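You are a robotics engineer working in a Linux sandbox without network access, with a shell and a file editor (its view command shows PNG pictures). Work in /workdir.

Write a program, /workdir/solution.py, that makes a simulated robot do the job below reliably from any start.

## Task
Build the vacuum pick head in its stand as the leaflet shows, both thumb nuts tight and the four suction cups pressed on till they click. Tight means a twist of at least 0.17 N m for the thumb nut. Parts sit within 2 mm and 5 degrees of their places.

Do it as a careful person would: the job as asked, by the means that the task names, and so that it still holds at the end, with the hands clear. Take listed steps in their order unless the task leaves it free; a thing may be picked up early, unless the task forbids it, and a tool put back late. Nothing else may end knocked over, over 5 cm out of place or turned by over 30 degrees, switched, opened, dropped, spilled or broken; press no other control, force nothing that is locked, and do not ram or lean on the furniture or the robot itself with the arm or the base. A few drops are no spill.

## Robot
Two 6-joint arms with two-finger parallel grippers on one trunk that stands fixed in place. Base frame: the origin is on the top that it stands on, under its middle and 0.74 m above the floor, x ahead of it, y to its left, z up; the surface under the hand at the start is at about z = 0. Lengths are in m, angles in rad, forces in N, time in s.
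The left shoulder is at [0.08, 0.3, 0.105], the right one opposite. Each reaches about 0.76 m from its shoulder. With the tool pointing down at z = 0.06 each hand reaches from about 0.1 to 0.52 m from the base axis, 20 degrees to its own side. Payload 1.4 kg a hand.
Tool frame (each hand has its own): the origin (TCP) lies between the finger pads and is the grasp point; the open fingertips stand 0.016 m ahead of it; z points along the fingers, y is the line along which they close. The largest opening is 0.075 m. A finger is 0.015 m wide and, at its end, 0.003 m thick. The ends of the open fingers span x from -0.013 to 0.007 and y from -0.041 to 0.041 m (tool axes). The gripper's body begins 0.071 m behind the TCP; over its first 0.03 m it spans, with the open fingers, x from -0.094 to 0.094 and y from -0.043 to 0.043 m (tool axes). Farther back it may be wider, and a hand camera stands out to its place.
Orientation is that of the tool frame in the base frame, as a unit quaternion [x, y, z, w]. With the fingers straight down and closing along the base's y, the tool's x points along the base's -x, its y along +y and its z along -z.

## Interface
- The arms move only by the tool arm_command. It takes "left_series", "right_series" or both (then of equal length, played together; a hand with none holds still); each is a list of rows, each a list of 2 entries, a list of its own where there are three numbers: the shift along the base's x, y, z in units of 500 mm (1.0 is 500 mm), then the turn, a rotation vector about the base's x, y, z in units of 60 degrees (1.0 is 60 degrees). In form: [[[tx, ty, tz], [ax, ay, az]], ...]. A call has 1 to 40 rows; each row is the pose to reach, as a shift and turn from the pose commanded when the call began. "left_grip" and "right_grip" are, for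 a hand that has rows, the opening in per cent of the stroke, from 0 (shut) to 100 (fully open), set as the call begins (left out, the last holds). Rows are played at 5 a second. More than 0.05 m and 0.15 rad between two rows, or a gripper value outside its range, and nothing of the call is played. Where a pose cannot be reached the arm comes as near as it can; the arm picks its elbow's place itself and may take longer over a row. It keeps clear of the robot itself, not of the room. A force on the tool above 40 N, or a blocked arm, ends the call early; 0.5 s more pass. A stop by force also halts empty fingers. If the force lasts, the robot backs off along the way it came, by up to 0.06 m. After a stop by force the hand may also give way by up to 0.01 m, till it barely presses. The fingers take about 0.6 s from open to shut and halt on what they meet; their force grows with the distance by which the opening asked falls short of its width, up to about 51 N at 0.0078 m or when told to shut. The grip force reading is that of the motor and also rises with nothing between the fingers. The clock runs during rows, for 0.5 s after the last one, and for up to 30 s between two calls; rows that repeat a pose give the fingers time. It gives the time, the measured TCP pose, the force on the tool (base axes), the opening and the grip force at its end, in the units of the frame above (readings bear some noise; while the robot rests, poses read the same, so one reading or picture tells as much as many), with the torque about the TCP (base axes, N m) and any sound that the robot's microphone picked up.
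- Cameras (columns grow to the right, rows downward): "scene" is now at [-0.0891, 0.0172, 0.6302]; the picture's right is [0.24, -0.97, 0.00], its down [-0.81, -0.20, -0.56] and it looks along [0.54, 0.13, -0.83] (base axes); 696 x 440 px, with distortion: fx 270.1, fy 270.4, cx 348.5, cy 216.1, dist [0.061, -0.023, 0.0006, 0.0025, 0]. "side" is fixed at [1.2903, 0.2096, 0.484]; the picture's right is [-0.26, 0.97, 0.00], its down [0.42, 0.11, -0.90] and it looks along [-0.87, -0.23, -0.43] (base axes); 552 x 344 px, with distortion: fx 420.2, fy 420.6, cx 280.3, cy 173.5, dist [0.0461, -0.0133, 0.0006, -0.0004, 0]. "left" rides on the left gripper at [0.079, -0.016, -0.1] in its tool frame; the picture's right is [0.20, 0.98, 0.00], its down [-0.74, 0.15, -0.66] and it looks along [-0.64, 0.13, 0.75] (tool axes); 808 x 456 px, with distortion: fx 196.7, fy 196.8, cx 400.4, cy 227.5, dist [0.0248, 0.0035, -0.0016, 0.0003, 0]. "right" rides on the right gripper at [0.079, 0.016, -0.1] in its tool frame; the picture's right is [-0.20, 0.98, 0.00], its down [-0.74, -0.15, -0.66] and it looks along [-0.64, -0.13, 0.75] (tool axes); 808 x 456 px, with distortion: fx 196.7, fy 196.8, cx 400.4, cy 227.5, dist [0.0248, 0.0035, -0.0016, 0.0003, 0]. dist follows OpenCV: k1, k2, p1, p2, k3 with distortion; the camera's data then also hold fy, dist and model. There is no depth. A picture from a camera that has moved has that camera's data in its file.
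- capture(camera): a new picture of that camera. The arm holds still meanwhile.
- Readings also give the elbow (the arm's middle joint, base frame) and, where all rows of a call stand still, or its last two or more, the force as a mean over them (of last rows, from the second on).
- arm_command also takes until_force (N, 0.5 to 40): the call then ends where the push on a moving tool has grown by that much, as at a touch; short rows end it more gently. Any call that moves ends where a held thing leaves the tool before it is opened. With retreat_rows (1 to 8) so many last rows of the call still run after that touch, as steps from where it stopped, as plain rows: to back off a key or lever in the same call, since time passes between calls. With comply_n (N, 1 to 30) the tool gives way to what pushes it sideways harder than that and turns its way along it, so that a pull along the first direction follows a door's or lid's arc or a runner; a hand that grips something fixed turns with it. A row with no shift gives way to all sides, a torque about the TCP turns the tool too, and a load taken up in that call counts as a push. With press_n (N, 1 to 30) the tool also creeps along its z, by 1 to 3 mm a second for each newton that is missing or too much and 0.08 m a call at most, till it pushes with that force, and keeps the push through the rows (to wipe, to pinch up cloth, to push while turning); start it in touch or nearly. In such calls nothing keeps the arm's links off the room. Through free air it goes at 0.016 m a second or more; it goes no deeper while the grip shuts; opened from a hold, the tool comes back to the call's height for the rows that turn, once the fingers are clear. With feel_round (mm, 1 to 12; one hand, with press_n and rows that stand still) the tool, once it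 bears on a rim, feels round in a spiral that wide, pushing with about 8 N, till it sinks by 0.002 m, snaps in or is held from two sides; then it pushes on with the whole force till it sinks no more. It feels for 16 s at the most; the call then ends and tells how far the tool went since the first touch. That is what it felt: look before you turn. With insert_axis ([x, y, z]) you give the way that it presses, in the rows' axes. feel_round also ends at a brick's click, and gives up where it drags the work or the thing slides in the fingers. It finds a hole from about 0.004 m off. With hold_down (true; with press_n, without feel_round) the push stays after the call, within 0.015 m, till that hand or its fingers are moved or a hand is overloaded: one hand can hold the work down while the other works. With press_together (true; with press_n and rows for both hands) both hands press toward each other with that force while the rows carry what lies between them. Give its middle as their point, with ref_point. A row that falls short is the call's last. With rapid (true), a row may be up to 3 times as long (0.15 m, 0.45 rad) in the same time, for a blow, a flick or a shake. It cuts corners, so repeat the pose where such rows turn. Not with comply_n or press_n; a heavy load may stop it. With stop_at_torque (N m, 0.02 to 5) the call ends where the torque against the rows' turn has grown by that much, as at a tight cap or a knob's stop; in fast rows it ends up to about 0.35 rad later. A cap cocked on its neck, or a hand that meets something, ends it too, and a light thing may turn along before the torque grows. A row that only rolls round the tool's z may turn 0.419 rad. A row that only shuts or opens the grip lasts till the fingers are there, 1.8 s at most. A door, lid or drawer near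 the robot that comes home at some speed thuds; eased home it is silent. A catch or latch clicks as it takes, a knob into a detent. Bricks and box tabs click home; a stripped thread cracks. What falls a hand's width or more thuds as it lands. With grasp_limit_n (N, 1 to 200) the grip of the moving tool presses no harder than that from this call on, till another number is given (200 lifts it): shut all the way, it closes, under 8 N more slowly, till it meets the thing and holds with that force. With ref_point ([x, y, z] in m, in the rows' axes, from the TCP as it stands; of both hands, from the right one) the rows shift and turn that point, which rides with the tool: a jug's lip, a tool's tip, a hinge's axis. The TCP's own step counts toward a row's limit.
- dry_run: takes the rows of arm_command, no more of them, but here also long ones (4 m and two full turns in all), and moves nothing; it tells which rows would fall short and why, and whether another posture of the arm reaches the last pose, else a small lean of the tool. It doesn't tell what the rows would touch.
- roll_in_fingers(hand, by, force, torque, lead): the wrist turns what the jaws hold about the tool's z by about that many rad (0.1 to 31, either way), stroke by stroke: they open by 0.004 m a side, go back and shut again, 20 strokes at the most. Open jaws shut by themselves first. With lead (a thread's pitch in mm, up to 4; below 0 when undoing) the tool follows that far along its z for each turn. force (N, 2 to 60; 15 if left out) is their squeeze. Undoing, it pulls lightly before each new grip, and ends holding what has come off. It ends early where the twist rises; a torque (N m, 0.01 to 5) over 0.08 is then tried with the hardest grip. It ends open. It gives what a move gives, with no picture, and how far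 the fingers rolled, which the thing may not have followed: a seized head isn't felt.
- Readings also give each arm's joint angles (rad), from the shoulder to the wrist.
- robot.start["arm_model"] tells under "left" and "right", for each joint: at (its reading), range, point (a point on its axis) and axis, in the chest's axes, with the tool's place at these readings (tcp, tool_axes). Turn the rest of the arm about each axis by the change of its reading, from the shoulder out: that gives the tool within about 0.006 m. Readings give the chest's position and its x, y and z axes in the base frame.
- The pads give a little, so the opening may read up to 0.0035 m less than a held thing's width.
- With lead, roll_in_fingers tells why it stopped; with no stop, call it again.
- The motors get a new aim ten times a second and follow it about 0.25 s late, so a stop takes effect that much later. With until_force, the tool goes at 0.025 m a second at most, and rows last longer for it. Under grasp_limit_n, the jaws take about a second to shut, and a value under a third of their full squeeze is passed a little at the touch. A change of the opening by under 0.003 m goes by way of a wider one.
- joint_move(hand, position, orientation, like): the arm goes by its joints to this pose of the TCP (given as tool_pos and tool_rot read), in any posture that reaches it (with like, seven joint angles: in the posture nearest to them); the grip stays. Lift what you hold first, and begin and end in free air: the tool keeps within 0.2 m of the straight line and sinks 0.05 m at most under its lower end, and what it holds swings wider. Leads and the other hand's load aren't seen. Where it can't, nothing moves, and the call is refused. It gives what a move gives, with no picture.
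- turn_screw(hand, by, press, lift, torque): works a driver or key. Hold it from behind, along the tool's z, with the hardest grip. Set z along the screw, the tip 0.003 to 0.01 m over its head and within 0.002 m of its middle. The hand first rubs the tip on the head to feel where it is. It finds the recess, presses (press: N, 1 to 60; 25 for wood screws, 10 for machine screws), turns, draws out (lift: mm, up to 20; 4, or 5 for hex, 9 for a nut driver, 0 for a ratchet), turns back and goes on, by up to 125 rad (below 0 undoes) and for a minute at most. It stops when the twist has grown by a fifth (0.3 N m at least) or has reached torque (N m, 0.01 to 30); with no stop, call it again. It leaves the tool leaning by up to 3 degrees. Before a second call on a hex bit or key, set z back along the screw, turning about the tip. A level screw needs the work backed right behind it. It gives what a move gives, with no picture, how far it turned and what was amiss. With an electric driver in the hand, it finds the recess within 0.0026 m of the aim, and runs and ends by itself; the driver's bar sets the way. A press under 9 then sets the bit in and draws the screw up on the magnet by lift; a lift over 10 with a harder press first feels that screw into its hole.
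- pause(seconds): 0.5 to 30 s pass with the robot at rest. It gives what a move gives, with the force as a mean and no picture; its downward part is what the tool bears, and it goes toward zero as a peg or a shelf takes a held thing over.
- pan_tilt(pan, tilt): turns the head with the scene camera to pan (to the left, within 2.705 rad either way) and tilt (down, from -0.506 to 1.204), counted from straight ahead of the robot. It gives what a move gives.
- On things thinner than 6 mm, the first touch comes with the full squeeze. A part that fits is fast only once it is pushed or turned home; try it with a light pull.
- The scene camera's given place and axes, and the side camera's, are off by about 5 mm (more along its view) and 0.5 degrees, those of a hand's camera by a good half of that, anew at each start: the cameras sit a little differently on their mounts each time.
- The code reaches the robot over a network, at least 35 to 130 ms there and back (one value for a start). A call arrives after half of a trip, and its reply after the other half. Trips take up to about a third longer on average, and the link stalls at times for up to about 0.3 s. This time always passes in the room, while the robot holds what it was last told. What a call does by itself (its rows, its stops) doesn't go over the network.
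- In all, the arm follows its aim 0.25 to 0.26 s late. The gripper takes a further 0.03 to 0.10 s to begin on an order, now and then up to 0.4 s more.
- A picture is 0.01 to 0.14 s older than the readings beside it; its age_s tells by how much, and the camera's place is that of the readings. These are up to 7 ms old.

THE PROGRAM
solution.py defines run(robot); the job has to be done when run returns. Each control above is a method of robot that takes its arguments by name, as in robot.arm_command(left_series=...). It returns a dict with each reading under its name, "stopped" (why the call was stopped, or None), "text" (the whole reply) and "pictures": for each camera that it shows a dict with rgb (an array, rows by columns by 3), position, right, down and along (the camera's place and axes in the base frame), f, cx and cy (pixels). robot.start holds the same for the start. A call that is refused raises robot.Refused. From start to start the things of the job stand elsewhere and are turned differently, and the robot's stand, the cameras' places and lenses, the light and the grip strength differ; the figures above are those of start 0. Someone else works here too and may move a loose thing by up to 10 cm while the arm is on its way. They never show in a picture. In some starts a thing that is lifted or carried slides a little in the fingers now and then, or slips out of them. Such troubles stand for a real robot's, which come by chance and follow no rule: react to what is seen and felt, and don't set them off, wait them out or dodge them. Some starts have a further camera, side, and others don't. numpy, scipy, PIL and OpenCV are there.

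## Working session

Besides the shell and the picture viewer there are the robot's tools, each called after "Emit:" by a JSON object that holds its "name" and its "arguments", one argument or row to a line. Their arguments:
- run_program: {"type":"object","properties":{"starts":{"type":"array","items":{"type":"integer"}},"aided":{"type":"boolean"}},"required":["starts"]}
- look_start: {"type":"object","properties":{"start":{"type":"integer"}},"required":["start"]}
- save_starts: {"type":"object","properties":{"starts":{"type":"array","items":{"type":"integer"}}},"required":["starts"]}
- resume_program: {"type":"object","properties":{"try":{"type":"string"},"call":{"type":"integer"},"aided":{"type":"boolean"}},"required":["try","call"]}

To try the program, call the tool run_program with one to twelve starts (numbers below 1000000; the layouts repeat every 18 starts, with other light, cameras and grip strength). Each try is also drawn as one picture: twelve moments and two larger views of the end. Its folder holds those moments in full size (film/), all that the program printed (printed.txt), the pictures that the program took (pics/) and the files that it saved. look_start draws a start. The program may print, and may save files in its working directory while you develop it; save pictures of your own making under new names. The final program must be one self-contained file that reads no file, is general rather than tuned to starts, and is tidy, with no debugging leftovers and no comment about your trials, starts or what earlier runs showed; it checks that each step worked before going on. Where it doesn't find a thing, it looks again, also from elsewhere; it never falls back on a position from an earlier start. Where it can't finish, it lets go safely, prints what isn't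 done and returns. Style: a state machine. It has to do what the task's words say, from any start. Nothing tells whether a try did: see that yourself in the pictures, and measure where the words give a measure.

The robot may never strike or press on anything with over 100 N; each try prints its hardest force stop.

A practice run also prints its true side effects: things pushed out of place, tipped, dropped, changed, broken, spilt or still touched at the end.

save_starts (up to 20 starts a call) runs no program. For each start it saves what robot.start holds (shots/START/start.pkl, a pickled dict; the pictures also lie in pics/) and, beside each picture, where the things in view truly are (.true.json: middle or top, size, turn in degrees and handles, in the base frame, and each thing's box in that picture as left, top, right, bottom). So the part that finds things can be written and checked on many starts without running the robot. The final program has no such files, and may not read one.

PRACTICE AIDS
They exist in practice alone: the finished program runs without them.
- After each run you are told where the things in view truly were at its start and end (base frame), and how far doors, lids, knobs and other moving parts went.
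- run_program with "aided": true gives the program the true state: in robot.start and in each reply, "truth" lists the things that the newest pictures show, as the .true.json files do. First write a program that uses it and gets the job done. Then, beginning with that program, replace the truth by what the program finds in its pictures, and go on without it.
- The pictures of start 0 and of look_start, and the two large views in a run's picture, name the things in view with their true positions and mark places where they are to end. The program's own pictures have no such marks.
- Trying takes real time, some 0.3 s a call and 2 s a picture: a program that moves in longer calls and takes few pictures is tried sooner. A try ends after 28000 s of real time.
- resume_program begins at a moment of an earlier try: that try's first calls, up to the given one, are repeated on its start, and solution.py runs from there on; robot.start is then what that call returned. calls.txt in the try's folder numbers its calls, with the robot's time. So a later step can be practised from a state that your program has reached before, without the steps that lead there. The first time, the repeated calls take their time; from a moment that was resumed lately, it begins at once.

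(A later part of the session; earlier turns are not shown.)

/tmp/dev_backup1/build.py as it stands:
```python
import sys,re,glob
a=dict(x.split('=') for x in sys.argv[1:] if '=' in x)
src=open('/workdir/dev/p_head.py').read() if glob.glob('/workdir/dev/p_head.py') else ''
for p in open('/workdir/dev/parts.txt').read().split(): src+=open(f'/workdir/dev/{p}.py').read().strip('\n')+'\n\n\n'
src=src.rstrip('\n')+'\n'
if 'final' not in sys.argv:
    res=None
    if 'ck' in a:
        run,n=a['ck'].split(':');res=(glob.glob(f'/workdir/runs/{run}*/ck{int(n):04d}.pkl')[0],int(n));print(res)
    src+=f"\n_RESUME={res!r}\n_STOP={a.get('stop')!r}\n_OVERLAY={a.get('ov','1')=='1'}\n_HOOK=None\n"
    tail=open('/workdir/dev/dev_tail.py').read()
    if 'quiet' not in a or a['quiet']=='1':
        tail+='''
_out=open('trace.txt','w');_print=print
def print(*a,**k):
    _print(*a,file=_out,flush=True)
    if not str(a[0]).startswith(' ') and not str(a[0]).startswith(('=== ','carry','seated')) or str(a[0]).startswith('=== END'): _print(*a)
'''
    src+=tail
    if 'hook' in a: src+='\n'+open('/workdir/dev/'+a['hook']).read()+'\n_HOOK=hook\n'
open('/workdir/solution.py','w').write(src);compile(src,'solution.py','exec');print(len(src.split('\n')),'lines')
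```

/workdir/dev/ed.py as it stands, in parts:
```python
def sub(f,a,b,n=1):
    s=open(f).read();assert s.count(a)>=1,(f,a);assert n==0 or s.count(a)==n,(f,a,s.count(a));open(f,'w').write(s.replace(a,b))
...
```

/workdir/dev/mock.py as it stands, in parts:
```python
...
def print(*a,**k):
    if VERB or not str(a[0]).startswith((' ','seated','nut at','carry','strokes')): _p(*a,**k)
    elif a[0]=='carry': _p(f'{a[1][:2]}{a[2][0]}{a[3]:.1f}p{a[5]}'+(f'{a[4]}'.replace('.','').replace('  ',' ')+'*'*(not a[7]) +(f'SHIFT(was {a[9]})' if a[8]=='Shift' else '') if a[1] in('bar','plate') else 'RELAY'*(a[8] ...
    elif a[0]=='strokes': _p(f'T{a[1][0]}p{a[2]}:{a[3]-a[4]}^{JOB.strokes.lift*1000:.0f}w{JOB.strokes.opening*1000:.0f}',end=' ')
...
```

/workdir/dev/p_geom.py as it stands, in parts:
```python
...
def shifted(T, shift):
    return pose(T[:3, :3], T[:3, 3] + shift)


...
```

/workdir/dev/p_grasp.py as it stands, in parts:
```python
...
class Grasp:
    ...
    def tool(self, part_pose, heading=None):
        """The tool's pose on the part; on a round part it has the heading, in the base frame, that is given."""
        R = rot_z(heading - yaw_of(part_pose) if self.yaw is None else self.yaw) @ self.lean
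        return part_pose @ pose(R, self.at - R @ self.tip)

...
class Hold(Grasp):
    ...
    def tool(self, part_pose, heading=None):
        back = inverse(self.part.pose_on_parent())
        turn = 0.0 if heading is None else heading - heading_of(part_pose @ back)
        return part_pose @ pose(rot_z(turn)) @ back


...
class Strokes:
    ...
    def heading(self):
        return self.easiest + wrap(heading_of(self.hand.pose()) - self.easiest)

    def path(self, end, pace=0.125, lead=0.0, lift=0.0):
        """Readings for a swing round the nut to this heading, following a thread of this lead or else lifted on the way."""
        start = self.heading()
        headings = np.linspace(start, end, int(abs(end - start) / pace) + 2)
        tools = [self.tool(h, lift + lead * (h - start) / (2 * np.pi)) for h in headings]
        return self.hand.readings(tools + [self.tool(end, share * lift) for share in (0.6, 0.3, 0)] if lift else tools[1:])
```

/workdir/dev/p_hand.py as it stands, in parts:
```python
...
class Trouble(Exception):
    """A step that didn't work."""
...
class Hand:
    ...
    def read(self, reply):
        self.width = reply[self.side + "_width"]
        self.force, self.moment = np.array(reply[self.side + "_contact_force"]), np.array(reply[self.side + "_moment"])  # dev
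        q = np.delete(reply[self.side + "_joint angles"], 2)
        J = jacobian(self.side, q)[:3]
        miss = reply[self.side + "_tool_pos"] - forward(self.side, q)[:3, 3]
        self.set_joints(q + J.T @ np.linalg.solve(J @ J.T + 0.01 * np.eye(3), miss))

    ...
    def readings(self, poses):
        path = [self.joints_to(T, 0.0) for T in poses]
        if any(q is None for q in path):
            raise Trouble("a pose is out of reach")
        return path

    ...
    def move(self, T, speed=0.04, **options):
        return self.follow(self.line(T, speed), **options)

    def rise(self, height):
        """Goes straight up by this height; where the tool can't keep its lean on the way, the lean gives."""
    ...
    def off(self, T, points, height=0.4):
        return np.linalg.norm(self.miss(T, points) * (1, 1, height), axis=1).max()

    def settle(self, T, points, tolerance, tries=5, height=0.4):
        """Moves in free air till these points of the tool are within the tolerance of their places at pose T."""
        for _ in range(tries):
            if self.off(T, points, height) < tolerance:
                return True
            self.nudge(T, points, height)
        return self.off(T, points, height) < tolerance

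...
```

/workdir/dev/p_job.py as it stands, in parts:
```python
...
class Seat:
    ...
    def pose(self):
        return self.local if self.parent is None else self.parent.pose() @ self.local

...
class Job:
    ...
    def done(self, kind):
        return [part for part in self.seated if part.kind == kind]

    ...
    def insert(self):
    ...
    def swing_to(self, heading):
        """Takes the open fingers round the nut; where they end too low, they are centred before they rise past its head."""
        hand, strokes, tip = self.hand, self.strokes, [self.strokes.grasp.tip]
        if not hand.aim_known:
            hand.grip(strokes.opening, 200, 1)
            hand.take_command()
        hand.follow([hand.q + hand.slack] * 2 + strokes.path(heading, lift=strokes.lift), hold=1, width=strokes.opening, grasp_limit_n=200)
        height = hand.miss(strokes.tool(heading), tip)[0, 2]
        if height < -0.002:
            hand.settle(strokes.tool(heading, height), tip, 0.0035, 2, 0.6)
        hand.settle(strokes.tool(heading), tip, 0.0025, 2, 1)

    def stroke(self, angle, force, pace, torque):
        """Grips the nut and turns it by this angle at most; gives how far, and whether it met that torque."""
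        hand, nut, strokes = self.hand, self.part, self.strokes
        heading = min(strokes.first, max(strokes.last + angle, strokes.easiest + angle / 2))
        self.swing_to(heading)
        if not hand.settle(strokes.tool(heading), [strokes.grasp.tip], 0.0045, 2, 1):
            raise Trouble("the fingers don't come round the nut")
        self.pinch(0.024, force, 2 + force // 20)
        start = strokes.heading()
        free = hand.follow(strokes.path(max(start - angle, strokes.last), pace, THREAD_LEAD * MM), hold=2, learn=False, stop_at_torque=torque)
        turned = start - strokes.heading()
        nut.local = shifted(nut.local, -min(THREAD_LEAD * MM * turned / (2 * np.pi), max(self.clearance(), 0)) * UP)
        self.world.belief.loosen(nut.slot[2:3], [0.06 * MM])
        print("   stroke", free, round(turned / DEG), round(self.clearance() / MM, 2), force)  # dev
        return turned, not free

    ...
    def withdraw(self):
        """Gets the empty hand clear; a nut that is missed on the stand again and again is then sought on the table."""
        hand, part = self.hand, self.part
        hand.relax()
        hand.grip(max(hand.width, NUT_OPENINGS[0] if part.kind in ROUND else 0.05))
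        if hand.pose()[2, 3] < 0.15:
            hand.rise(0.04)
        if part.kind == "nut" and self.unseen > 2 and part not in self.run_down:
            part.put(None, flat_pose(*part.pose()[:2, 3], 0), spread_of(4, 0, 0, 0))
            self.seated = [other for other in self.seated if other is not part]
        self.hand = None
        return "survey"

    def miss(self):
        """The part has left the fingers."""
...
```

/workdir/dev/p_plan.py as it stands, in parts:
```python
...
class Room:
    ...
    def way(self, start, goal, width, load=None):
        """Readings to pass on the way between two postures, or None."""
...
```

```bash
cd /workdir/dev; sed -n 288,345p p_job.py; cat h_wig.py; cat t_swing.py; cat dev_tail.py
```

```text
        hand.held, hand.weight, self.hold = part, WEIGHTS[part.kind], Hold(grasp, part)

    # Putting it in its seat.

    def goal(self, height=0.0):
        """The tool's pose that has the held part so high over its seat."""
        return shifted(self.hold.tool(self.seat.pose(), self.heading), self.spot + height * UP)

    def points(self):
        return apply(self.part.pose_on_parent(), np.array(LEADING[self.part.kind]) * MM)

    def heights(self):
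        return self.hand.miss(self.goal(), self.points())[:, 2]

    def way_to(self, seat):
        """The cost of bringing the held part to this seat, the seat turned as suits that best, and the tool's heading there."""
        poses = [seat.pose()] if self.part.kind in ROUND else [seat.pose(), seat.turned().pose()]
        cost, best, heading = Station(self.hand, self.part, poses, False).best(self.hold)
        return cost, seat if best is poses[0] else seat.turned(), heading

    def bring(self):
        hand, part = self.hand, self.part
        cost, seat, self.heading = self.way_to(self.seat)
        if cost == np.inf:
            raise Trouble(f"the {part.kind} can't be brought to its seat as it is held")
        self.seat, self.spot = seat, np.zeros(3)
        if seat.final and part.kind not in ROUND:
            self.peek()
        travel(hand, hand.joints_to(self.goal(HOVER[part.kind])))
        part.doubt(0.5)
        if seat.final and seat.parent.kind == "bar":
            seat.parent.doubt(0.4)
        self.see(part, *[seat.parent.root()] if seat.parent else (), hanging=True)
        hand.settle(self.goal(HOVER[part.kind] - 0.004), self.points(), 0.006, 2)
        hand.move(self.goal(ENTRY[part.kind] * MM + 0.007))
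        self.see(part, hanging=True)
        return "insert"

    def peek(self):
        """Looks at the stand from beside the seat, since from right above it a long part hides most of it."""
        hand, above = self.hand, self.goal(HOVER[self.part.kind] + 0.012)
        room, load = Room(hand), hand.load()
        tools = [turned_about(shifted(above, side * aside * above[:3, 1]), self.seat.pose()[:3, 3], turn)
                 for side, (aside, turn) in product((-1, 1), ((0.045, 0), (0.02, 0.4), (0.02, -0.4)))]
        postures = [q for q in (hand.joints_to(tool, 0.04) for tool in tools) if q is not None and room.gaps(q, hand.width, load).min() > 0.012]
        if postures:
            travel(hand, min(postures, key=lambda q: strain_of(q) + room.risk(q, hand.width) + hand.distrust(q)))
            self.part.doubt(0.5)
            self.see(self.part, self.seat.parent.root(), hanging=True)

    def next_spot(self, tries):
        """Where to try, off the seat's seen place: the likeliest spot after tries that have borne on its rim at these readings.

        The camera judges least well along its line of sight."""
        hand, points, size = self.hand, self.points(), PLAY[self.part.kind] * MM
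        grid = np.mgrid[-5:5.1:0.25, -5:5.1:0.25, :1].reshape(3, -1).T * size
        own = grid @ rot_z(heading_of(hand.pose())) / size
        odds = sum(share * np.exp(-0.5 * np.sum((own / spread) ** 2, axis=1)) for share, spread in ((1, 1.4), (0.15, (3.5, 1.6, 1))))
def hook(job, state):
    rng = np.random.default_rng(int(abs(job.world.reply['left_tool_pos'][0] * 1e4 + job.world.reply['right_tool_pos'][1] * 7e4)))
    want = rng.choice([-25, -20, -15, 10]) * DEG
    g0 = grasps_for('nut'); saved = [(g, g.cost) for g in g0]
    for g in g0: g.cost += 3 * abs(g.pitch - want) - 1.5 * abs(g.pitch - 10 * DEG)
    g0.sort(key=lambda g: g.cost)
    choose0, insert0 = Job.choose, Job.insert
    def choose(self):
        if not self.done('bar'): return choose0(self)
        if self.done('nut'): return None
        self.hand = None
        if getattr(self, 'only', None): self.world.things = [t for t in self.world.things]; all0 = self.world.all
        seat = self.free_places("nut", STUDS, PLATE_TOP + THREAD_START)[-1]
        if not hasattr(self, 'only'): return self.plan("nut", seat)
        others = [n for n in self.world.all('nut') if n is not self.only]; self.seated += others
        try: return self.plan("nut", seat)
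        finally: self.seated = [p for p in self.seated if p not in others]
    def insert(self):
        if hasattr(self, 'only') or not self.seat.final or self.part.kind != 'nut': return insert0(self)
        hand, entry = self.hand, 0.007
        for k, off in enumerate([(0, 0), (0, 3.5), (0, 0), (3.5, 0), (0, 0), (-2.5, -2.5)]):
            self.spot = rot_z(heading_of(hand.pose())) @ np.r_[off, 0] * MM
            with suppress(Trouble):
                hand.nudge(self.goal(entry + 0.004), self.points())
                self.line_up(self.part, lambda: self.goal(entry + 0.003), self.points(), 0.001)
                self.pushes = []; self.sink(0.004, 0.003); self.part.doubt(0.5); self.world.look(hand, self.part)
                a = _truth(self.world, self.part); h = self.heights()[0]
                l0 = self.leeway(0.006, 0.0); self.world.look(hand, self.part); b = _truth(self.world, self.part)
                print(f' WIG pitch {self.carry.grasp.pitch/DEG:.0f} off {off} h {h/MM:.1f} {a} lee {l0/MM:.1f} h {self.heights()[0]/MM:.1f} {b}')
            hand.move(self.goal(entry + 0.009)); self.part.doubt(0.7); self.world.look(hand, self.part, hanging=True)
        for g, c in saved: g.cost = c
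        g0.sort(key=lambda g: g.cost)
        self.only = self.part; self.spot = np.zeros(3)
        for a in rng.permutation(np.arange(0, 360, 20)):
            way = rot_z(a * DEG)[:, 0]; lie = small_pose(np.r_[(5.5 * UP - 6 * way) * MM, 44 * DEG * np.cross(UP, way)])
            ways = [self.way_to(Seat(None, s @ lie)) for s in free_spots(self.world, self.part)[:3]]
            cost, seat, heading = min(ways, key=lambda w: w[0])
            if cost < 6: break
        print(' DROP', a, cost); self.seat, self.heading = seat, heading
        travel(hand, hand.joints_to(self.goal(0.025))); hand.move(self.goal(0.004)); self.open_up(); hand.rise(0.03)
        self.part.put(None, flat_pose(*apply(seat.pose(), (0, 0, 0.008))[:2], 0), spread_of(4, 0, 0, 0))
        raise Trouble('dropped on purpose')
    Job.choose, Job.insert = choose, insert
    return state
import re,glob,sys,numpy as np
for f in sorted(sum([glob.glob(f'/workdir/runs/{r}_*/trace.txt') for r in sys.argv[1:]],[])):
    cur=None;out=[]
    L=open(f).read().split('\n')
    for i,l in enumerate(L):
        if l.startswith('strokes'): cur=dict(s=l[8:],z=[],xy=[],bad=0,n=0,reach=None);out.append(cur)
        if cur is None: continue
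        if "don't come round" in l: cur['bad']+=1
        if 'stroke ' in l: cur['n']+=1
        m=re.match(r'  #\d+ t\d+ ([lr]) n(\d+) p\[([^]]*)\].*grasp_limit_n.: 200',l)
        if m and int(m[2])>7:
            p=np.array(m[3].split(),float);cur['reach']=np.hypot(p[0]-80,p[1]-(300 if m[1]=='l' else -300))
            k=re.match(r'      nudge\[([^]]*)\]',L[i+2]) if i+2<len(L) else None
            e=np.array(k[1].split(),float)[:3] if k else np.zeros(3);cur['z'].append(e[2]);cur['xy'].append(np.hypot(*e[:2]))
    for c in out:
        if c['n']>4 and (c['bad'] or c['reach']>470 or min(c['z'])<-6) or c['bad']: print(f[14:26],c['s'],'reach%d'%c['reach'],'n',c['n'],'bad',c['bad'],'z',np.sort(c['z'])[:3],max(c['z']),'xy',np.sort(c['xy'])[-3:].round(1))

# ================= development only =================
import sys as _sys, time as _time, pickle as _pickle, traceback as _tb
_sys.path.insert(0, '/workdir/dev')
import ckpt as _ck
np.set_printoptions(precision=3, suppress=True, linewidth=220)
def _f(v, k=1000, n=1): return '[' + ' '.join(f'{x*k:.{n}f}' for x in np.ravel(v)) + ']'
class _Robot:
    def __init__(s, r, n): s.r, s.start, s.Refused, s.n, s.truth, s.t, s.log = r, r.start, r.Refused, n, None, 0, []
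    def __getattr__(s, name):
        def f(**k):
            rep = getattr(s.r, name)(**k); s.n += 1
            s.truth = rep.get('truth', s.truth); s.t = rep.get('time', s.t)
            s.log.append((s.n, name, k, {a: b for a, b in rep.items() if a not in ('pictures', 'truth', 'arm_model')}))
            extra = [l for l in rep['text'].split('\n') if not l.startswith(('left_', 'right_', 'time', 'chest', 'head', 'truth', 'Picture', 'picture', 'ok', 'OK', 'stops so far')) and 'joints allow' not in l and l.strip()]
            if name != 'capture' and (rep['stopped'] or extra): print(f'  #{s.n} {name} !!', rep['stopped'], str(extra)[:400])
            return rep
        return f
_send = Hand.send
def send(self, aims, width=None, **o):
    q0 = self.q.copy(); ok = _send(self, aims, width, **o); r = self.world.robot
    print(f'  #{r.n} t{r.t:.0f} {self.side[0]} n{len(aims)} p{_f(self.pose()[:3,3])} dq{_f(self.q-q0,n=0)} lag{_f(self.aim-self.q,n=0)} F{_f(self.force,1,0)} w{self.width*1000:.1f}' + (f' {({k:v for k,v in o.items() if "series" not in k})}' if o else ''))
    return ok
Hand.send = send
_move = Hand.move
def move(self, T, *a, **o):
    ok = _move(self, T, *a, **o); d = difference(self.pose(), T)
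    print(f'      miss{_f(d[:3])} {_f(d[3:],1/DEG)}'); return ok
Hand.move = move
_nudge = Hand.nudge
def nudge(self, T, points, *a, **o):
    b = self.miss(T, points); ok = _nudge(self, T, points, *a, **o)
    print(f'      nudge{_f(b)} -> {_f(self.miss(T, points))} {_f(difference(self.pose(), T)[3:],1/DEG)}'); return ok
Hand.nudge = nudge
_NAMES = {'bar': 'vacuum bar', 'plate': 'keeper plate', 'stem': 'cup stem', 'cup': 'suction cup', 'nut': 'thumb nut', 'block': 'stem block', 'board': 'peg board'}
_MID = {'bar': 11, 'plate': 4, 'stem': 15.5, 'cup': 11, 'nut': 8, 'block': 10, 'board': 8}
def _truth(world, t):
    T = world.robot.truth; T = T['things'] if isinstance(T, dict) else T
    if not T or t.kind not in _NAMES: return ''
    c = apply(t.pose(), (0, 0, _MID[t.kind] * MM)); m = [x for x in T if x['name'] == _NAMES[t.kind]]
    if not m: return ''
    x = min(m, key=lambda x: norm(x['centre'] - c))
    return f" true{_f(x['centre'],n=0)} yaw{x['yaw']} tilt{x['tilt']} err{_f(c-x['centre'])}"
_look = World.look
def look(self, hand, thing, *a, **k):
    p0 = hand.pose(); t0 = _time.process_time(); ok = _look(self, hand, thing, *a, **k); s = self.sight; d = difference(hand.pose(), p0); fit = s.fit; n = self.robot.n
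    sup = ' '.join(f'{t.kind[:2]}{s.support(t):.1f}' for i, t in enumerate(s.things) if fit.share[fit.owner == i].sum() > 12 and norm(t.pose()[:3,3]-hand.pose()[:3,3]) < .13)
    print(f'  #{n} LOOK {hand.side[0]} {ok} sup{fit.support()[0]:.2f} z{fit.surprise:.1f} jump{_f(d[:3])}{_f(d[3:],1/DEG)} {sup} cpu{_time.process_time()-t0:.1f}')
    t = thing or hand.held
    if t is not None:
        print(f'      {"held" if t is hand.held else "sees"} {t.kind} s{s.support(t):.2f} at{_f(t.pose()[:3,3])} up{_f(t.pose()[:2,2],1/DEG)} yaw{yaw_of(t.pose())/DEG:.1f} x{_f(self.belief.x[t.slot])}' + _truth(self, t))
    if _OVERLAY and len(fit.owner):
        im = cv2.resize(s.view.rgb, None, fx=2, fy=2, interpolation=cv2.INTER_CUBIC).clip(0, 255).astype(np.uint8)
        for uv, f in zip(fit.outline.pixels(fit.x), fit.found):
            cv2.circle(im, tuple((((uv + .5) * 2 - .5) * 16).round().astype(int).tolist()), 11, (0, 255, 0) if f else (255, 0, 0), -1, cv2.LINE_AA, 4)
        cv2.imwrite(f'ov{n:04d}.jpg', im[:700, 300:1316][::-1, ::-1, ::-1], [cv2.IMWRITE_JPEG_QUALITY, 88])
    return ok
World.look = look
def run(robot):
    r = _Robot(robot, _RESUME[1] if _RESUME else 0); _ck.G.update(globals()); _ck.G['_robot'] = r; t0 = _time.time()
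    r.truth = robot.start.get('truth')
    if _RESUME: job, state = _ck.load(_RESUME[0])
    else: job, state = Job(r), 'prepare'
    try:
        if _HOOK: state = _HOOK(job, state)
        while state and state != _STOP:
            print(f'=== {state} #{r.n} t{r.t:.0f} real{_time.time()-t0:.0f}'); _ck.save((job, state), f'ck{r.n:04d}.pkl')
            state = job.step(state) if hasattr(job, 'step') else getattr(job, state)()
        print(f'=== END {state} #{r.n} t{r.t:.0f} real{_time.time()-t0:.0f}'); _ck.save((job, state), f'ck{r.n:04d}.pkl')
    except Exception: print(_tb.format_exc())
    for h in job.world.hands.values(): print(' ', h.side, 'foot', _f(job.world.belief.x[h.foot_slot]), 'off', _f(job.world.belief.x[h.offset_slot]), 'lag', _f(h.lag.state.T, n=0))
    _pickle.dump(r.log, open('log.pkl', 'wb'))
```

```bash
cd /workdir/dev; python3 t_swing.py 033; f=$(ls ../runs/033_*262*/trace.txt); n=$(grep -n "don't come round" $f | head -1 | cut -d: -f1); sed -n "$((n-40)),$((n+14))p" $f | cut -c1-210
```

```text
033_start262 left 50 -20 -60 -25 0.034 reach576 n 6 bad 1 z [-7.6 -2.8  0. ] 4.0 xy [ 2.2  2.7 10.9]
033_start262 left 50 -20 -60 -45 0.034 reach579 n 7 bad 1 z [-6.2 -6.2 -5. ] 0.6 xy [ 1.2  2.8 12.6]
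033_start263 left 35 23 -67 -17 0.034 reach519 n 6 bad 1 z [0.  0.  4.9] 10.9 xy [3.3 4.9 6.2]
033_start263 left 35 23 -67 -52 0.034 reach514 n 6 bad 1 z [0.  0.  4.5] 8.4 xy [1.9 3.5 3.5]
033_start263 left 35 23 -67 18 0.034 reach516 n 13 bad 1 z [-1.3  0.   1.4] 16.0 xy [3.  3.9 4.8]
033_start268 left 35 23 -67 -17 0.034 reach512 n 28 bad 0 z [-4.2  0.   0. ] 10.0 xy [1.9 2.2 4.5]
   stroke True 40 7.84 20
  #400 t768 l n13 p[604.4 50.3 103.4] dq[137 -188 368 -304 609 586] lag[4 -15 1 -16 7 11] F[3 -0 -1] w33.9 {'grasp_limit_n': 200}
  #401 t769 l n3 p[605.6 49.5 107.6] dq[-1 -6 2 -9 -0 4] lag[4 -31 -1 -19 7 11] F[6 -2 -1] w33.9
      nudge[-2.3 1.4 -7.6] -> [-0.9 0.5 -3.4] [0.1 0.2 0.1]
  #402 t770 l n2 p[605.8 49.3 107.9] dq[-0 0 -1 -1 0 2] lag[4 -33 -0 -21 6 7] F[4 -1 -2] w33.9
      nudge[-0.9 0.5 -3.4] -> [-0.7 0.3 -3.1] [-0.0 0.1 0.2]
  #403 t772 l n3 p[606.0 49.6 108.2] dq[-0 0 -1 1 2 0] lag[4 -33 1 -21 4 7] F[1 -0 -0] w22.9 {'grasp_limit_n': 20}
  #404 t776 l n8 p[610.8 54.2 107.2] dq[-135 202 -387 330 -610 -595] lag[-6 19 -17 16 -23 -12] F[-12 2 1] w22.9 {'stop_at_torque': 0.13}
   stroke True 40 7.7 20
  #405 t779 l n13 p[608.4 48.2 114.8] dq[137 -195 354 -312 608 595] lag[4 -16 31 -27 7 8] F[7 -2 3] w34.1 {'grasp_limit_n': 200}
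  #406 t780 l n3 p[604.9 49.8 104.6] dq[0 11 2 19 -0 1] lag[3 17 10 6 6 6] F[-4 2 1] w34.1
      nudge[2.0 -0.8 4.0] -> [-1.9 0.9 -6.4] [0.5 1.4 0.2]
  #407 t782 l n3 p[605.0 49.6 106.2] dq[-0 -4 4 -4 0 2] lag[3 -34 6 -26 6 4] F[7 -4 -0] w34.1
      nudge[-1.9 0.9 -6.4] -> [-1.7 0.7 -4.7] [0.3 1.1 0.3]
  #408 t783 l n3 p[607.5 48.4 113.0] dq[0 -9 3 -18 -0 -7] lag[3 -28 3 -13 6 -10] F[8 -3 1] w34.1
      nudge[-1.7 0.7 -4.7] -> [1.1 -0.6 2.2] [-0.2 -0.1 0.2]
  #409 t785 l n3 p[607.9 48.7 113.3] dq[0 1 -2 0 2 -3] lag[3 -29 4 -13 4 -7] F[5 -2 -0] w23.0 {'grasp_limit_n': 20}
  #410 t789 l n8 p[612.0 52.4 112.1] dq[-137 181 -339 287 -618 -585] lag[-5 31 -36 39 -15 -16] F[-13 2 -1] w22.9 {'stop_at_torque': 0.13}
   stroke True 40 7.57 20
  #411 t792 l n13 p[606.6 48.0 111.0] dq[137 -183 351 -294 612 588] lag[3 -12 17 -19 10 10] F[8 -2 3] w33.8 {'grasp_limit_n': 200}
  #412 t794 l n3 p[607.4 48.6 110.8] dq[0 1 -1 -1 6 2] lag[3 -14 18 -18 4 8] F[3 -1 1] w22.6 {'grasp_limit_n': 20}
  #413 t797 l n8 p[611.3 52.9 110.4] dq[-137 183 -347 298 -615 -585] lag[-6 31 -37 36 -18 -20] F[-13 2 0] w22.6 {'stop_at_torque': 0.13}
   stroke True 40 7.43 20
  #414 t800 l n13 p[607.0 49.6 111.4] dq[136 -185 347 -294 613 583] lag[5 -9 19 -22 8 11] F[6 -3 3] w33.6 {'grasp_limit_n': 200}
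  #415 t802 l n3 p[607.3 49.4 110.6] dq[-0 0 4 -6 0 2] lag[5 -10 16 -16 8 9] F[7 -3 3] w23.0 {'grasp_limit_n': 20}
  #416 t805 l n8 p[611.6 53.0 110.0] dq[-137 193 -367 311 -620 -595] lag[-4 23 -20 25 -11 -10] F[-14 3 0] w23.0 {'stop_at_torque': 0.13}
   stroke True 40 7.29 20
  #417 t808 l n13 p[597.3 44.6 105.8] dq[140 -194 366 -272 578 595] lag[2 -6 18 -56 49 10] F[6 -2 5] w34.0 {'grasp_limit_n': 200}
  #418 t810 l n5 p[597.3 44.1 105.1] dq[4 2 -2 1 14 2] lag[-2 29 15 -58 50 6] F[-4 2 4] w34.0
      nudge[-9.8 -4.8 0.0] -> [-9.8 -5.1 -0.6] [-0.1 2.3 -1.4]
  #419 t812 l n5 p[597.7 44.4 105.1] dq[-2 0 1 -2 3 1] lag[-0 34 13 -57 66 5] F[0 -0 6] w34.0
      nudge[-9.8 -5.1 -0.6] -> [-9.3 -4.8 -0.7] [-0.1 2.2 -1.2]
  #420 t813 l n5 p[598.3 44.8 105.3] dq[2 0 0 -2 4 -7] lag[-2 23 13 -60 65 -13] F[-0 0 6] w34.0
      nudge[-9.3 -4.8 -5.6] -> [-8.7 -4.3 -5.3] [0.1 2.0 -1.1]
  #421 t815 l n5 p[598.6 44.9 105.4] dq[1 1 -1 -0 3 -1] lag[-3 23 14 -62 66 -9] F[-3 0 4] w34.0
      nudge[-8.7 -4.3 -5.3] -> [-8.4 -4.2 -5.2] [0.2 1.9 -1.1]
  #422 t817 l n5 p[598.5 44.7 105.4] dq[1 0 -0 -0 4 0] lag[-4 23 14 -63 67 -9] F[-5 2 4] w34.0
      nudge[-8.4 -4.2 -5.2] -> [-8.4 -4.3 -5.2] [0.3 1.8 -1.0]
  #423 t818 l n5 p[598.5 44.6 105.4] dq[1 -0 0 -1 3 -0] lag[-5 23 13 -64 69 -9] F[-4 1 3] w34.0
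      nudge[-8.4 -4.3 -5.2] -> [-8.4 -4.4 -5.2] [0.4 1.8 -0.9]
screw: the fingers don't come round the nut
=== recover #423 t818 real1655
=== withdraw #423 t818 real1655
  #424 t819 l n1 p[598.4 44.6 105.4] dq[0 -0 -1 1 -1 -0] lag[-5 23 14 -33 31 -9] F[-5 2 2] w34.0
  #425 t820 l n2 p[598.4 44.5 105.5] dq[0 0 -0 -0 -0 0] lag[-5 23 14 -33 31 -9] F[-5 3 2] w34.0 {'grasp_limit_n': 200}
  #426 t822 l n7 p[601.5 45.4 142.4] dq[-4 34 -206 175 12 -14] lag[-3 13 2 3 -6 1] F[-8 4 -3] w34.0
=== survey #426 t822 real1665
  #428 t832 l n37 p[-3.3 613.2 203.7] dq[-2189 -779 644 567 -79 -89] lag[-6 -18 13 14 -9 -10] F[-0 6 3] w34.0
  board 1.84 [0.233 0.029] 6
=== choose #429 t832 real1675
=== reach_nut #429 t832 real1675
strokes left 50 -20 -60 -45 0.034
  #431 t845 l n41 p[607.1 48.4 130.4] dq[2099 808 -632 -600 -330 -246] lag[0 -28 6 -7 1 -3] F[14 -4 3] w34.0
  #432 LOOK l True sup0.81 z3.8 jump[-0.4 -1.8 -0.8][0.4 0.1 -0.2] pl0.8 st0.7 st0.8 st0.9 ba0.9 nu0.9 cpu0.3
      sees nut s0.87 at[613.7 46.4 85.7] up[-0.1 0.2] yaw-1.0 x[0.1 -0.3 0.5 -0.3 -1.0 -0.0] true[608 55 94] yaw57.0 tilt0 err[5.7 -8.6 -0.3]
```

```bash
cd /workdir/dev; cat ed.py; sed -n 1,60p p_grasp.py; f=$(ls ../runs/033_*262*/trace.txt); n=$(grep -n "don't come round" $f | sed -n 2p | cut -d: -f1); sed -n "$((n-18)),$((n+16))p" $f | cut -c1-210
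```

```text
def sub(f,a,b,n=1):
    s=open(f).read();assert s.count(a)>=1,(f,a);assert n==0 or s.count(a)==n,(f,a,s.count(a));open(f,'w').write(s.replace(a,b))
def between(f,a,b,new):
    s=open(f).read();assert s.count(a)==1,(f,a,s.count(a));i=s.index(a);j=s.index(b,i+1) if b else len(s);open(f,'w').write(s[:i]+new+s[j:])

# ---------------------------------------------------------------- ways to hold the parts

SPARE_OPENING, NUT_OPENINGS, STROKE_ANGLE = 0.012, (0.034, 0.041), 170 * DEG
LEAST_COST, SHIFT_COST, RELAY_COST = 0.55, 2.5, 1.0     # of being anywhere, of shifting a part on its rest and of setting it down
SLIDE = 30                                  # millimetres that a long part can be drawn along its rest
PITCHES = np.r_[-25:51:5, 53:69:3] * DEG
LIFT = {"bar": 0.04, "plate": 0.03, "stem": 0.036, "cup": 0.025, "nut": 0.025}      # how far a part is raised from its place
HOVER = {"bar": 0.042, "plate": 0.058, "stem": 0.042, "cup": 0.028, "nut": 0.025}     # how high it arrives over its seat


class Grasp:
    """A way to hold a part: where the fingertips pinch it (mm), and how the tool leans and turns on it.

    The pads lie flat on the part unless they are rolled, to pinch it across its diagonal; skewed, they only straddle it."""

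    def __init__(self, at, width, pitch, yaw=None, roll=0.0, skew=0.0, slant=0.0, cost=0.0):
        self.at, self.width, self.pitch, self.yaw, self.slant = np.array(at) * MM, width * MM, pitch, yaw, slant
        self.lean, self.square, self.cost = rot_z(skew) @ rot_x(roll) @ tool_axes(0, pitch), not (roll or skew), cost
        self.tip = np.array([1.5 + 5 * np.sin(pitch), 0, 14]) * MM

    def tool(self, part_pose, heading=None):
        """The tool's pose on the part; on a round part it has the heading, in the base frame, that is given."""
        R = rot_z(heading - yaw_of(part_pose) if self.yaw is None else self.yaw) @ self.lean
        return part_pose @ pose(R, self.at - R @ self.tip)

    def above(self, tool, height, taking=False):
        """The tool's pose so high over the given one; a part that stands in no hole is approached and lifted along a slant."""
        return shifted(tool, height * (UP - self.slant * taking * tool[:3, 2] * (1, 1, 0)))


class Hold(Grasp):
    """A grasp with the part as it truly sits in the fingers."""

    def __init__(self, grasp, part):
        self.__dict__.update(grasp.__dict__, part=part)

    def tool(self, part_pose, heading=None):
        back = inverse(self.part.pose_on_parent())
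        turn = 0.0 if heading is None else heading - heading_of(part_pose @ back)
        return part_pose @ pose(rot_z(turn)) @ back


def side_pinch(kind, x, depth, pitch, yaw, roll=0.0, skew=0.0, cost=0.0):
    """A pinch of the bar or the plate, with the fingertips so deep past its middle line."""
    width, height = (36, BAR_HEIGHT) if kind == "bar" else (30, PLATE_HEIGHT)
    at = np.array([x, 0, height / 2]) - depth * (rot_z(yaw) @ rot_x(roll))[:, 2]
    across = (width * np.cos(roll) + height * abs(np.sin(roll))) / np.cos(skew) + 5 * abs(np.tan(skew))
    return Grasp(at, across, pitch, yaw, roll, skew, 0.4, cost + abs(pitch - 10 * DEG) + abs(x) / 60)


@lru_cache(None)
def grasps_for(kind):
    """The ways to hold a part, the surest first; held far from its middle, a long part pivots in the fingers."""
    if kind in ROUND:
        height, width = {"stem": (15, 12), "cup": (8.5, 20), "nut": (6, 24)}[kind]
        grasps = [Grasp((0, 0, height + higher), width, pitch, slant=slant, cost=1.5 * abs(pitch - 10 * DEG) + extra) for pitch in PITCHES
                  for higher, slant, extra in ([(0, 0, 0), (0, 1.5, 0.3), (3, 1.5, 1)] if kind == "nut" else [(0, 0, 0)])]
        return sorted(grasps, key=lambda grasp: grasp.cost)
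    if kind == "bar":       # place along it, depth, roll and cost
   stroke True 39 6.31 20
  #464 t916 l n13 p[606.8 49.4 108.2] dq[133 -188 357 -304 607 590] lag[5 -3 18 -23 9 6] F[3 0 2] w34.1 {'grasp_limit_n': 200}
  #465 t918 l n3 p[607.8 48.9 108.5] dq[1 1 1 -7 2 1] lag[4 -4 17 -16 6 5] F[0 1 -0] w22.7 {'grasp_limit_n': 20}
  #466 t920 l n8 p[611.2 51.9 108.1] dq[-134 184 -352 302 -614 -595] lag[-7 27 -29 31 -16 -15] F[-8 1 0] w22.6 {'stop_at_torque': 0.13}
   stroke True 40 6.17 20
  #467 t924 l n13 p[598.0 41.1 101.5] dq[141 -180 351 -271 572 594] lag[-3 -6 21 -52 47 5] F[7 -2 5] w34.1 {'grasp_limit_n': 200}
  #468 t925 l n5 p[598.4 40.9 101.0] dq[4 2 -2 -1 15 -0] lag[-7 27 15 -48 65 4] F[-5 3 4] w34.3
      nudge[-9.6 -8.1 0.0] -> [-9.1 -8.2 -0.5] [-0.0 2.3 -1.5]
  #469 t927 l n5 p[598.9 40.7 100.9] dq[-1 2 -3 1 -0 -4] lag[-23 28 16 -50 41 -14] F[-10 1 2] w34.3
      nudge[-9.1 -8.2 -0.5] -> [-8.7 -8.4 -0.6] [-0.0 2.2 -1.5]
  #470 t928 l n5 p[598.5 41.7 102.5] dq[-5 -6 5 -1 -7 -14] lag[-27 -29 8 -46 51 -3] F[3 -4 -1] w34.3
      nudge[-8.7 -8.4 -8.6] -> [-9.0 -7.3 -7.0] [0.4 2.0 -2.1]
  #471 t930 l n5 p[598.8 42.6 102.8] dq[-3 0 -2 3 -5 4] lag[-29 -33 10 -56 57 16] F[0 -3 -1] w34.0
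      nudge[-9.0 -7.3 -7.0] -> [-8.7 -6.4 -6.7] [0.2 2.1 -2.1]
  #472 t932 l n5 p[598.4 42.7 103.0] dq[0 -2 4 -1 3 3] lag[-21 -32 6 -55 86 15] F[7 -5 1] w34.0
      nudge[-8.7 -6.4 -6.7] -> [-9.1 -6.3 -6.5] [0.1 2.1 -2.0]
  #473 t933 l n5 p[598.4 42.7 103.1] dq[-0 0 -1 1 2 4] lag[-21 -34 8 -62 86 13] F[1 -3 -2] w33.8
      nudge[-9.1 -6.3 -6.5] -> [-9.2 -6.4 -6.4] [-0.0 2.2 -1.8]
screw: the fingers don't come round the nut
=== recover #473 t933 real1840
=== withdraw #473 t933 real1840
  #474 t934 l n1 p[597.9 42.9 102.7] dq[-0 -1 2 1 -2 -0] lag[-21 -24 6 -31 33 10] F[7 -6 2] w33.8
  #475 t935 l n2 p[597.9 43.1 102.7] dq[-0 -1 1 -1 -1 -0] lag[-20 -24 4 -31 34 10] F[8 -6 2] w33.8 {'grasp_limit_n': 200}
  #476 t937 l n8 p[603.7 51.9 135.9] dq[-17 36 -200 176 5 -4] lag[-6 6 -0 2 3 1] F[-4 2 -1] w33.4
=== survey #476 t937 real1845
  #478 t947 l n36 p[-8.6 610.1 205.8] dq[-2184 -789 633 577 -43 -101] lag[-4 -17 15 7 -7 -4] F[0 5 4] w33.4
  board 1.84 [0.233 0.029] 6
=== choose #479 t947 real1852
=== reach_nut #479 t947 real1852
strokes left 50 -20 -60 -20 0.034
  #481 t960 l n42 p[606.4 46.8 129.2] dq[2202 758 -524 -698 74 110] lag[3 -30 17 -19 11 11] F[9 -5 2] w33.4
  #482 LOOK l False sup0.45 z2.4 jump[0.5 -0.2 0.0][0.0 0.1 0.0] pl0.3 st0.4 st0.2 st0.1 ba0.0 nu0.3 cpu0.3
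      sees nut s0.28 at[613.9 46.3 84.7] up[-0.1 0.2] yaw-1.0 x[0.3 -0.3 0.5 -0.4 -1.2 0.0] true[608 48 96] yaw122.0 tilt15 err[5.9 -1.7 -3.3]
reach_nut: the nut isn't where it was thought to be
=== recover #482 t960 real1860
```

```bash
cd /workdir/dev; f=$(ls ../runs/033_*263*/trace.txt); n=$(grep -n "don't come round" $f | sed -n 3p | cut -d: -f1); sed -n "$((n-45)),$((n+4))p" $f | cut -c1-190
```

```text
  #469 t970 l n4 p[547.9 96.2 96.0] dq[1 21 16 9 -7 -7] lag[5 19 -1 10 -12 -10] F[-10 6 -2] w33.8
      nudge[2.2 -0.2 8.2] -> [-3.2 1.8 -8.7] [0.4 1.5 0.0]
  #470 t971 l n4 p[551.7 94.2 101.3] dq[-0 -2 -11 -11 -1 -5] lag[5 -34 10 -14 -8 -5] F[1 -2 -1] w33.8
      nudge[-3.2 1.8 -8.7] -> [0.9 -0.4 -3.3] [-0.1 0.3 -0.2]
  #471 t973 l n3 p[551.4 94.3 101.3] dq[-0 -0 -0 2 1 0] lag[6 -34 10 -16 -9 -5] F[0 0 0] w22.9 {'grasp_limit_n': 20}
  #472 t978 l n15 p[553.1 100.1 99.9] dq[-182 4 0 2 -900 -1550] lag[-6 8 -2 4 -17 -13] F[-6 0 0] w22.9 {'stop_at_torque': 0.13}
   stroke True 90 1.24 20
  #473 t983 l n20 p[552.4 93.9 111.1] dq[185 -24 5 -11 913 1558] lag[6 -14 18 -6 10 11] F[8 -4 3] w33.6 {'grasp_limit_n': 200}
  #474 t984 l n4 p[549.7 95.1 100.7] dq[0 12 13 4 -0 4] lag[4 26 1 17 8 11] F[-1 1 2] w33.6
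      nudge[2.0 -0.6 7.0] -> [-1.2 0.6 -3.5] [0.3 0.3 0.2]
  #475 t985 l n3 p[549.5 95.1 101.1] dq[-1 1 -3 3 0 2] lag[5 -27 4 -17 8 7] F[3 -1 0] w33.6
      nudge[-1.2 0.6 -3.5] -> [-1.3 0.6 -3.1] [0.3 0.3 0.3]
  #476 t987 l n3 p[550.2 94.6 101.5] dq[0 1 -2 -2 -2 3] lag[4 -27 6 -15 10 4] F[-5 4 0] w23.0 {'grasp_limit_n': 20}
  #477 t993 l n15 p[552.5 101.2 100.1] dq[-187 5 -2 1 -911 -1566] lag[-5 18 -10 10 -18 -13] F[-13 3 0] w23.0 {'stop_at_torque': 0.13}
   stroke True 90 0.92 20
  #478 LOOK l True sup0.74 z1.4 jump[0.6 -0.5 0.3][-0.0 -0.1 -0.0] pl0.8 st0.8 st0.7 st0.8 ba0.8 nu0.9 cpu0.3
      sees nut s0.93 at[554.9 96.1 79.3] up[-0.1 0.2] yaw179.8 x[-0.7 0.4 0.3 0.8 0.6 -0.0] true[558 105 88] yaw159.0 tilt0 err[-3.1 -8.8 -0.7]
  #479 t998 l n20 p[550.8 95.1 105.7] dq[182 -14 3 -1 908 1557] lag[6 -21 19 -15 10 10] F[9 -5 3] w33.8 {'grasp_limit_n': 200}
  #480 t1000 l n3 p[551.0 94.9 105.7] dq[-0 -0 1 -2 0 4] lag[6 -21 18 -14 10 6] F[8 -3 2] w22.6 {'grasp_limit_n': 20}
  #481 t1004 l n8 p[551.8 97.5 105.8] dq[-79 -191 358 -356 -380 -667] lag[-3 -19 18 -11 -11 -14] F[9 -5 3] w22.6 {'stop_at_torque': 0.13}
   stroke True 38 0.8 20
  #482 LOOK l True sup0.80 z2.4 jump[-0.4 -0.2 -0.8][0.3 0.3 -0.1] pl0.7 st0.9 st0.9 st0.8 ba0.9 nu0.9 cpu0.3
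      sees nut s0.89 at[554.9 96.2 79.2] up[-0.1 0.2] yaw179.8 x[-0.7 0.4 0.3 0.9 0.6 -0.0] true[558 105 87] yaw121.0 tilt0 err[-3.1 -8.8 0.2]
=== tighten #482 t1004 real2135
  #483 t1007 l n13 p[550.4 94.6 106.3] dq[75 177 -336 340 366 662] lag[7 -13 7 -11 18 11] F[8 -3 3] w33.6 {'grasp_limit_n': 200}
  #484 t1008 l n2 p[550.4 95.0 103.2] dq[-0 2 9 -6 3 7] lag[6 31 -2 -4 15 8] F[-2 1 3] w33.6
      nudge[-0.4 -0.1 2.5] -> [-0.3 0.3 -0.6] [-0.5 -0.0 0.3]
  #485 t1010 l n4 p[550.4 94.8 100.7] dq[1 6 -2 1 0 0] lag[5 24 0 -6 14 8] F[-10 6 -0] w22.9 {'grasp_limit_n': 42}
  #486 t1020 l n32 p[551.6 98.7 100.7] dq[-125 -169 318 -319 -612 -1021] lag[-6 22 -15 17 -16 -18] F[-9 2 -0] w22.8 {'stop_at_torque': 0.26}
   stroke True 60 0.61 42
  #487 t1023 l n16 p[552.8 95.1 105.0] dq[125 177 -346 330 619 1012] lag[8 -24 26 -14 14 12] F[9 -3 4] w33.7 {'grasp_limit_n': 200}
  #488 t1024 l n3 p[550.2 93.9 102.2] dq[-0 0 6 5 -17 6] lag[7 -18 8 15 -6 8] F[4 -2 0] w33.7
      nudge[2.1 0.5 1.4] -> [-0.7 -0.8 -1.5] [-0.5 0.5 0.0]
  #489 t1026 l n4 p[548.6 94.5 101.7] dq[1 -0 0 7 0 -0] lag[6 -18 8 8 -7 8] F[2 -1 1] w22.3 {'grasp_limit_n': 42}
  #490 t1037 l n32 p[549.9 99.9 100.7] dq[-127 -186 353 -346 -604 -1023] lag[-5 30 -27 22 -14 -18] F[-9 3 -0] w22.5 {'stop_at_torque': 0.26}
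   stroke True 60 0.41 42
  #491 t1040 l n16 p[553.2 94.1 109.9] dq[127 175 -357 329 618 1019] lag[9 -18 28 -11 15 10] F[7 -4 3] w33.4 {'grasp_limit_n': 200}
  #492 t1042 l n3 p[548.6 96.1 95.5] dq[0 17 16 10 -6 2] lag[7 22 1 14 -10 6] F[-10 6 -2] w33.4
      nudge[2.7 -0.6 6.6] -> [-2.5 1.7 -8.0] [0.4 1.3 0.1]
  #493 t1043 l n4 p[550.1 95.2 97.7] dq[-0 -2 -2 -6 -1 -2] lag[7 -34 3 -16 -10 -13] F[2 -1 -2] w33.4
      nudge[-2.5 1.7 -8.0] -> [-0.8 0.6 -5.7] [0.1 0.8 0.1]
  #494 t1044 l n3 p[550.3 94.7 98.4] dq[0 -2 1 -1 1 10] lag[6 -36 2 -9 -8 9] F[7 -4 0] w33.4
      nudge[-0.8 0.6 -5.7] -> [-0.6 0.1 -5.0] [-0.2 0.6 0.5]
  #495 t1045 l n3 p[550.4 94.7 98.6] dq[-0 -0 -0 -0 -1 -1] lag[7 -38 2 -9 -7 -17] F[2 -2 -3] w33.4
      nudge[-0.6 0.1 -5.0] -> [-0.5 0.1 -4.8] [-0.2 0.5 0.5]
tighten: the fingers don't come round the nut
=== recover #495 t1045 real2410
=== withdraw #495 t1045 real2410
  #496 t1046 l n1 p[551.1 94.3 99.0] dq[0 -0 -0 -3 -0 -4] lag[6 -25 3 -6 -7 -8] F[5 -3 -1] w33.4
  #497 t1047 l n2 p[551.1 94.3 99.0] dq[0 0 0 0 0 0] lag[6 -25 3 -6 -7 -8] F[3 -2 -1] w33.4 {'grasp_limit_n': 200}
```

```bash
cd /workdir/dev; cat > /tmp/e.py <<'EOF'
import sys; sys.path.insert(0,'/workdir/dev')
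from ed import *
sub('p_grasp.py','''        """Readings for a swing round the nut to this heading, following a thread of this lead or else lifted on the way."""
        start = self.heading()
        headings = np.linspace(start, end, int(abs(end - start) / pace) + 2)
        tools = [self.tool(h, lift + lead * (h - start) / (2 * np.pi)) for h in headings]
        return self.hand.readings(tools + [self.tool(end, share * lift) for share in (0.6, 0.3, 0)] if lift else tools[1:])
''','''        """Readings for a swing round the nut to this heading, following a thread of this lead or else lifted on the way.

        A leaning tool swings slowly, or else the wrist would trail and drag the fingertips off the nut."""
        start, pace = self.heading(), min(pace, (0.032 if lift else 0.05) / np.sin(max(self.grasp.pitch, 0.1)))
        headings = np.linspace(start, end, int(abs(end - start) / pace) + 2)
        tools = [self.tool(h, lift + lead * (h - start) / (2 * np.pi)) for h in headings]
        return self.hand.readings(tools + [self.tool(end, share * lift) for share in (1, 0.6, 0.3, 0)] if lift else tools[1:])
''')
sub('p_job.py','''        height = hand.miss(strokes.tool(heading), tip)[0, 2]
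        if height < -0.002:''','''        height = hand.miss(strokes.tool(heading), tip)[0, 2]
        if hand.off(strokes.tool(heading), tip, 0) > 0.009 and height < 0.004:
            raise Trouble("the fingers have caught on the nut")
        if height < -0.002:''')
sub('p_job.py','''        if not hand.settle(strokes.tool(heading), [strokes.grasp.tip], 0.0045, 2, 1):
            raise Trouble("the fingers don't come round the nut")
''','''        hand.settle(strokes.tool(heading), [strokes.grasp.tip], 0.0045, 2, 1)
        if hand.off(strokes.tool(heading, -0.001), [strokes.grasp.tip], 1) > 0.005:
            raise Trouble("the fingers don't come round the nut")
''')
sub('p_job.py','''        if hand.pose()[2, 3] < 0.15:
            hand.rise(0.04)
''','''        if hand.pose()[2, 3] < 0.15:
            if part in self.done("nut"):
                with suppress(Trouble):
                    hand.move(shifted(hand.pose(), -0.015 * hand.pose()[:3, 2]), learn=False)
            hand.rise(0.04)
''')
EOF
python3 /tmp/e.py; grep -h "^strokes" ../runs/03[23]_*/trace.txt | awk '{print $3, $4-$5}' | sort -n | uniq -c; python3 - <<'EOF'
import re,glob,numpy as np
# distribution of the misses after a swing
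R=[]
for f in glob.glob('/workdir/runs/03[123]_*/trace.txt')+glob.glob('/workdir/runs/02[789]_*/trace.txt'):
    L=open(f).read().split('\n');on=False
    for i,l in enumerate(L):
        if l.startswith('=== '): on=l.split()[1] in('screw','tighten','leave_nut')
        m=re.match(r'  #\d+ t\d+ ([lr]) n(\d+) p\[([^]]*)\].*grasp_limit_n.: 200',l)
        if on and m and int(m[2])>7:
            k=re.match(r'      nudge\[([^]]*)\]',L[i+2])
            if k:
                e=np.array(k[1].split(),float)[:3];R.append((np.hypot(*e[:2]),e[2],f[14:26]))
R.sort();print(len(R));[print(np.round(r[:2],1),r[2]) for r in R[-22:]]
EOF
```

```text
     18 5 170
     12 10 170
      1 15 170
      1 25 150
      5 35 90
      5 50 40
706
[4.4 6.8] 028_start227
[4.4 5.8] 028_start227
[ 4.5 10. ] 033_start268
[ 4.5 14.1] 029_start245
[4.6 6. ] 028_start227
[ 4.7 10.7] 028_start232
[4.7 0.7] 033_start260
[4.8 9.1] 028_start227
[4.8 8.9] 027_start214
[ 4.8 11.2] 033_start263
[ 4.9 10.9] 033_start263
[5.  9.9] 028_start227
[5.7 9.8] 029_start245
[ 5.9 10.8] 028_start232
[6.2 9.4] 033_start263
[ 7.  10.1] 028_start227
[ 7.1 10.3] 027_start209
[ 7.4 -3.3] 027_start208
[10.9  0. ] 033_start262
[11.5 -7.5] 027_start208
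[12.6  0. ] 033_start262
[13.8  0. ] 028_start226
```

```bash
cd /workdir/dev; python3 - <<'EOF'
from ed import *
sub('p_job.py','''        height = hand.miss(strokes.tool(heading), tip)[0, 2]
        if hand.off(strokes.tool(heading), tip, 0) > 0.009 and height < 0.004:
            raise Trouble("the fingers have caught on the nut")
''','''        if hand.off(strokes.tool(heading), tip, 0) > 0.009:
            raise Trouble("the fingers have caught on the nut")
        height = hand.miss(strokes.tool(heading), tip)[0, 2]
''')
EOF
python3 build.py; (OMP_NUM_THREADS=1 timeout 200 python3 mock.py 10 2>&1 | tail -3) & (OMP_NUM_THREADS=1 timeout 200 python3 mock.py 11 2>&1 | tail -3); wait; mkdir -p old/v30; cp p_*.py old/v30/; python3 build.py
```

```text
2420 lines
11: bal10.9p56[20 -4 5]* bal10.9p56[20 -4 5]* stl2.2p35 stl2.1p35 stl2.1p30 stl2.6p20 pll3.5p50[20 0 3] nul1.9p10 Tlp10:170^3w34 nul3.0p40 Tlp35:90^7w34 Tlp10:170^3w34 cul2.4p35 cul2.2p30 cul2.1p25 cul1.8p20 END finish cpu16 move1088 looks156
10: bar8.4p62[40 0 5] bar8.4p62[40 0 5] stl2.8p45 stl2.8p45 stl2.6p45 stl2.4p40 stl2.2p30 pll9.6p50[92 0 3]*SHIFT(was inf) pll4.5p53[20 0 3] nul2.1p30 Tlp20:160^3w41 nul4.0p45 Tlp45:30^10w34 Tlp20:160^3w41 cul2.8p50 cul2.6p45 cul2.4p40 cul2.2p35 END finish cpu19 move1421 looks163
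2420 lines
```

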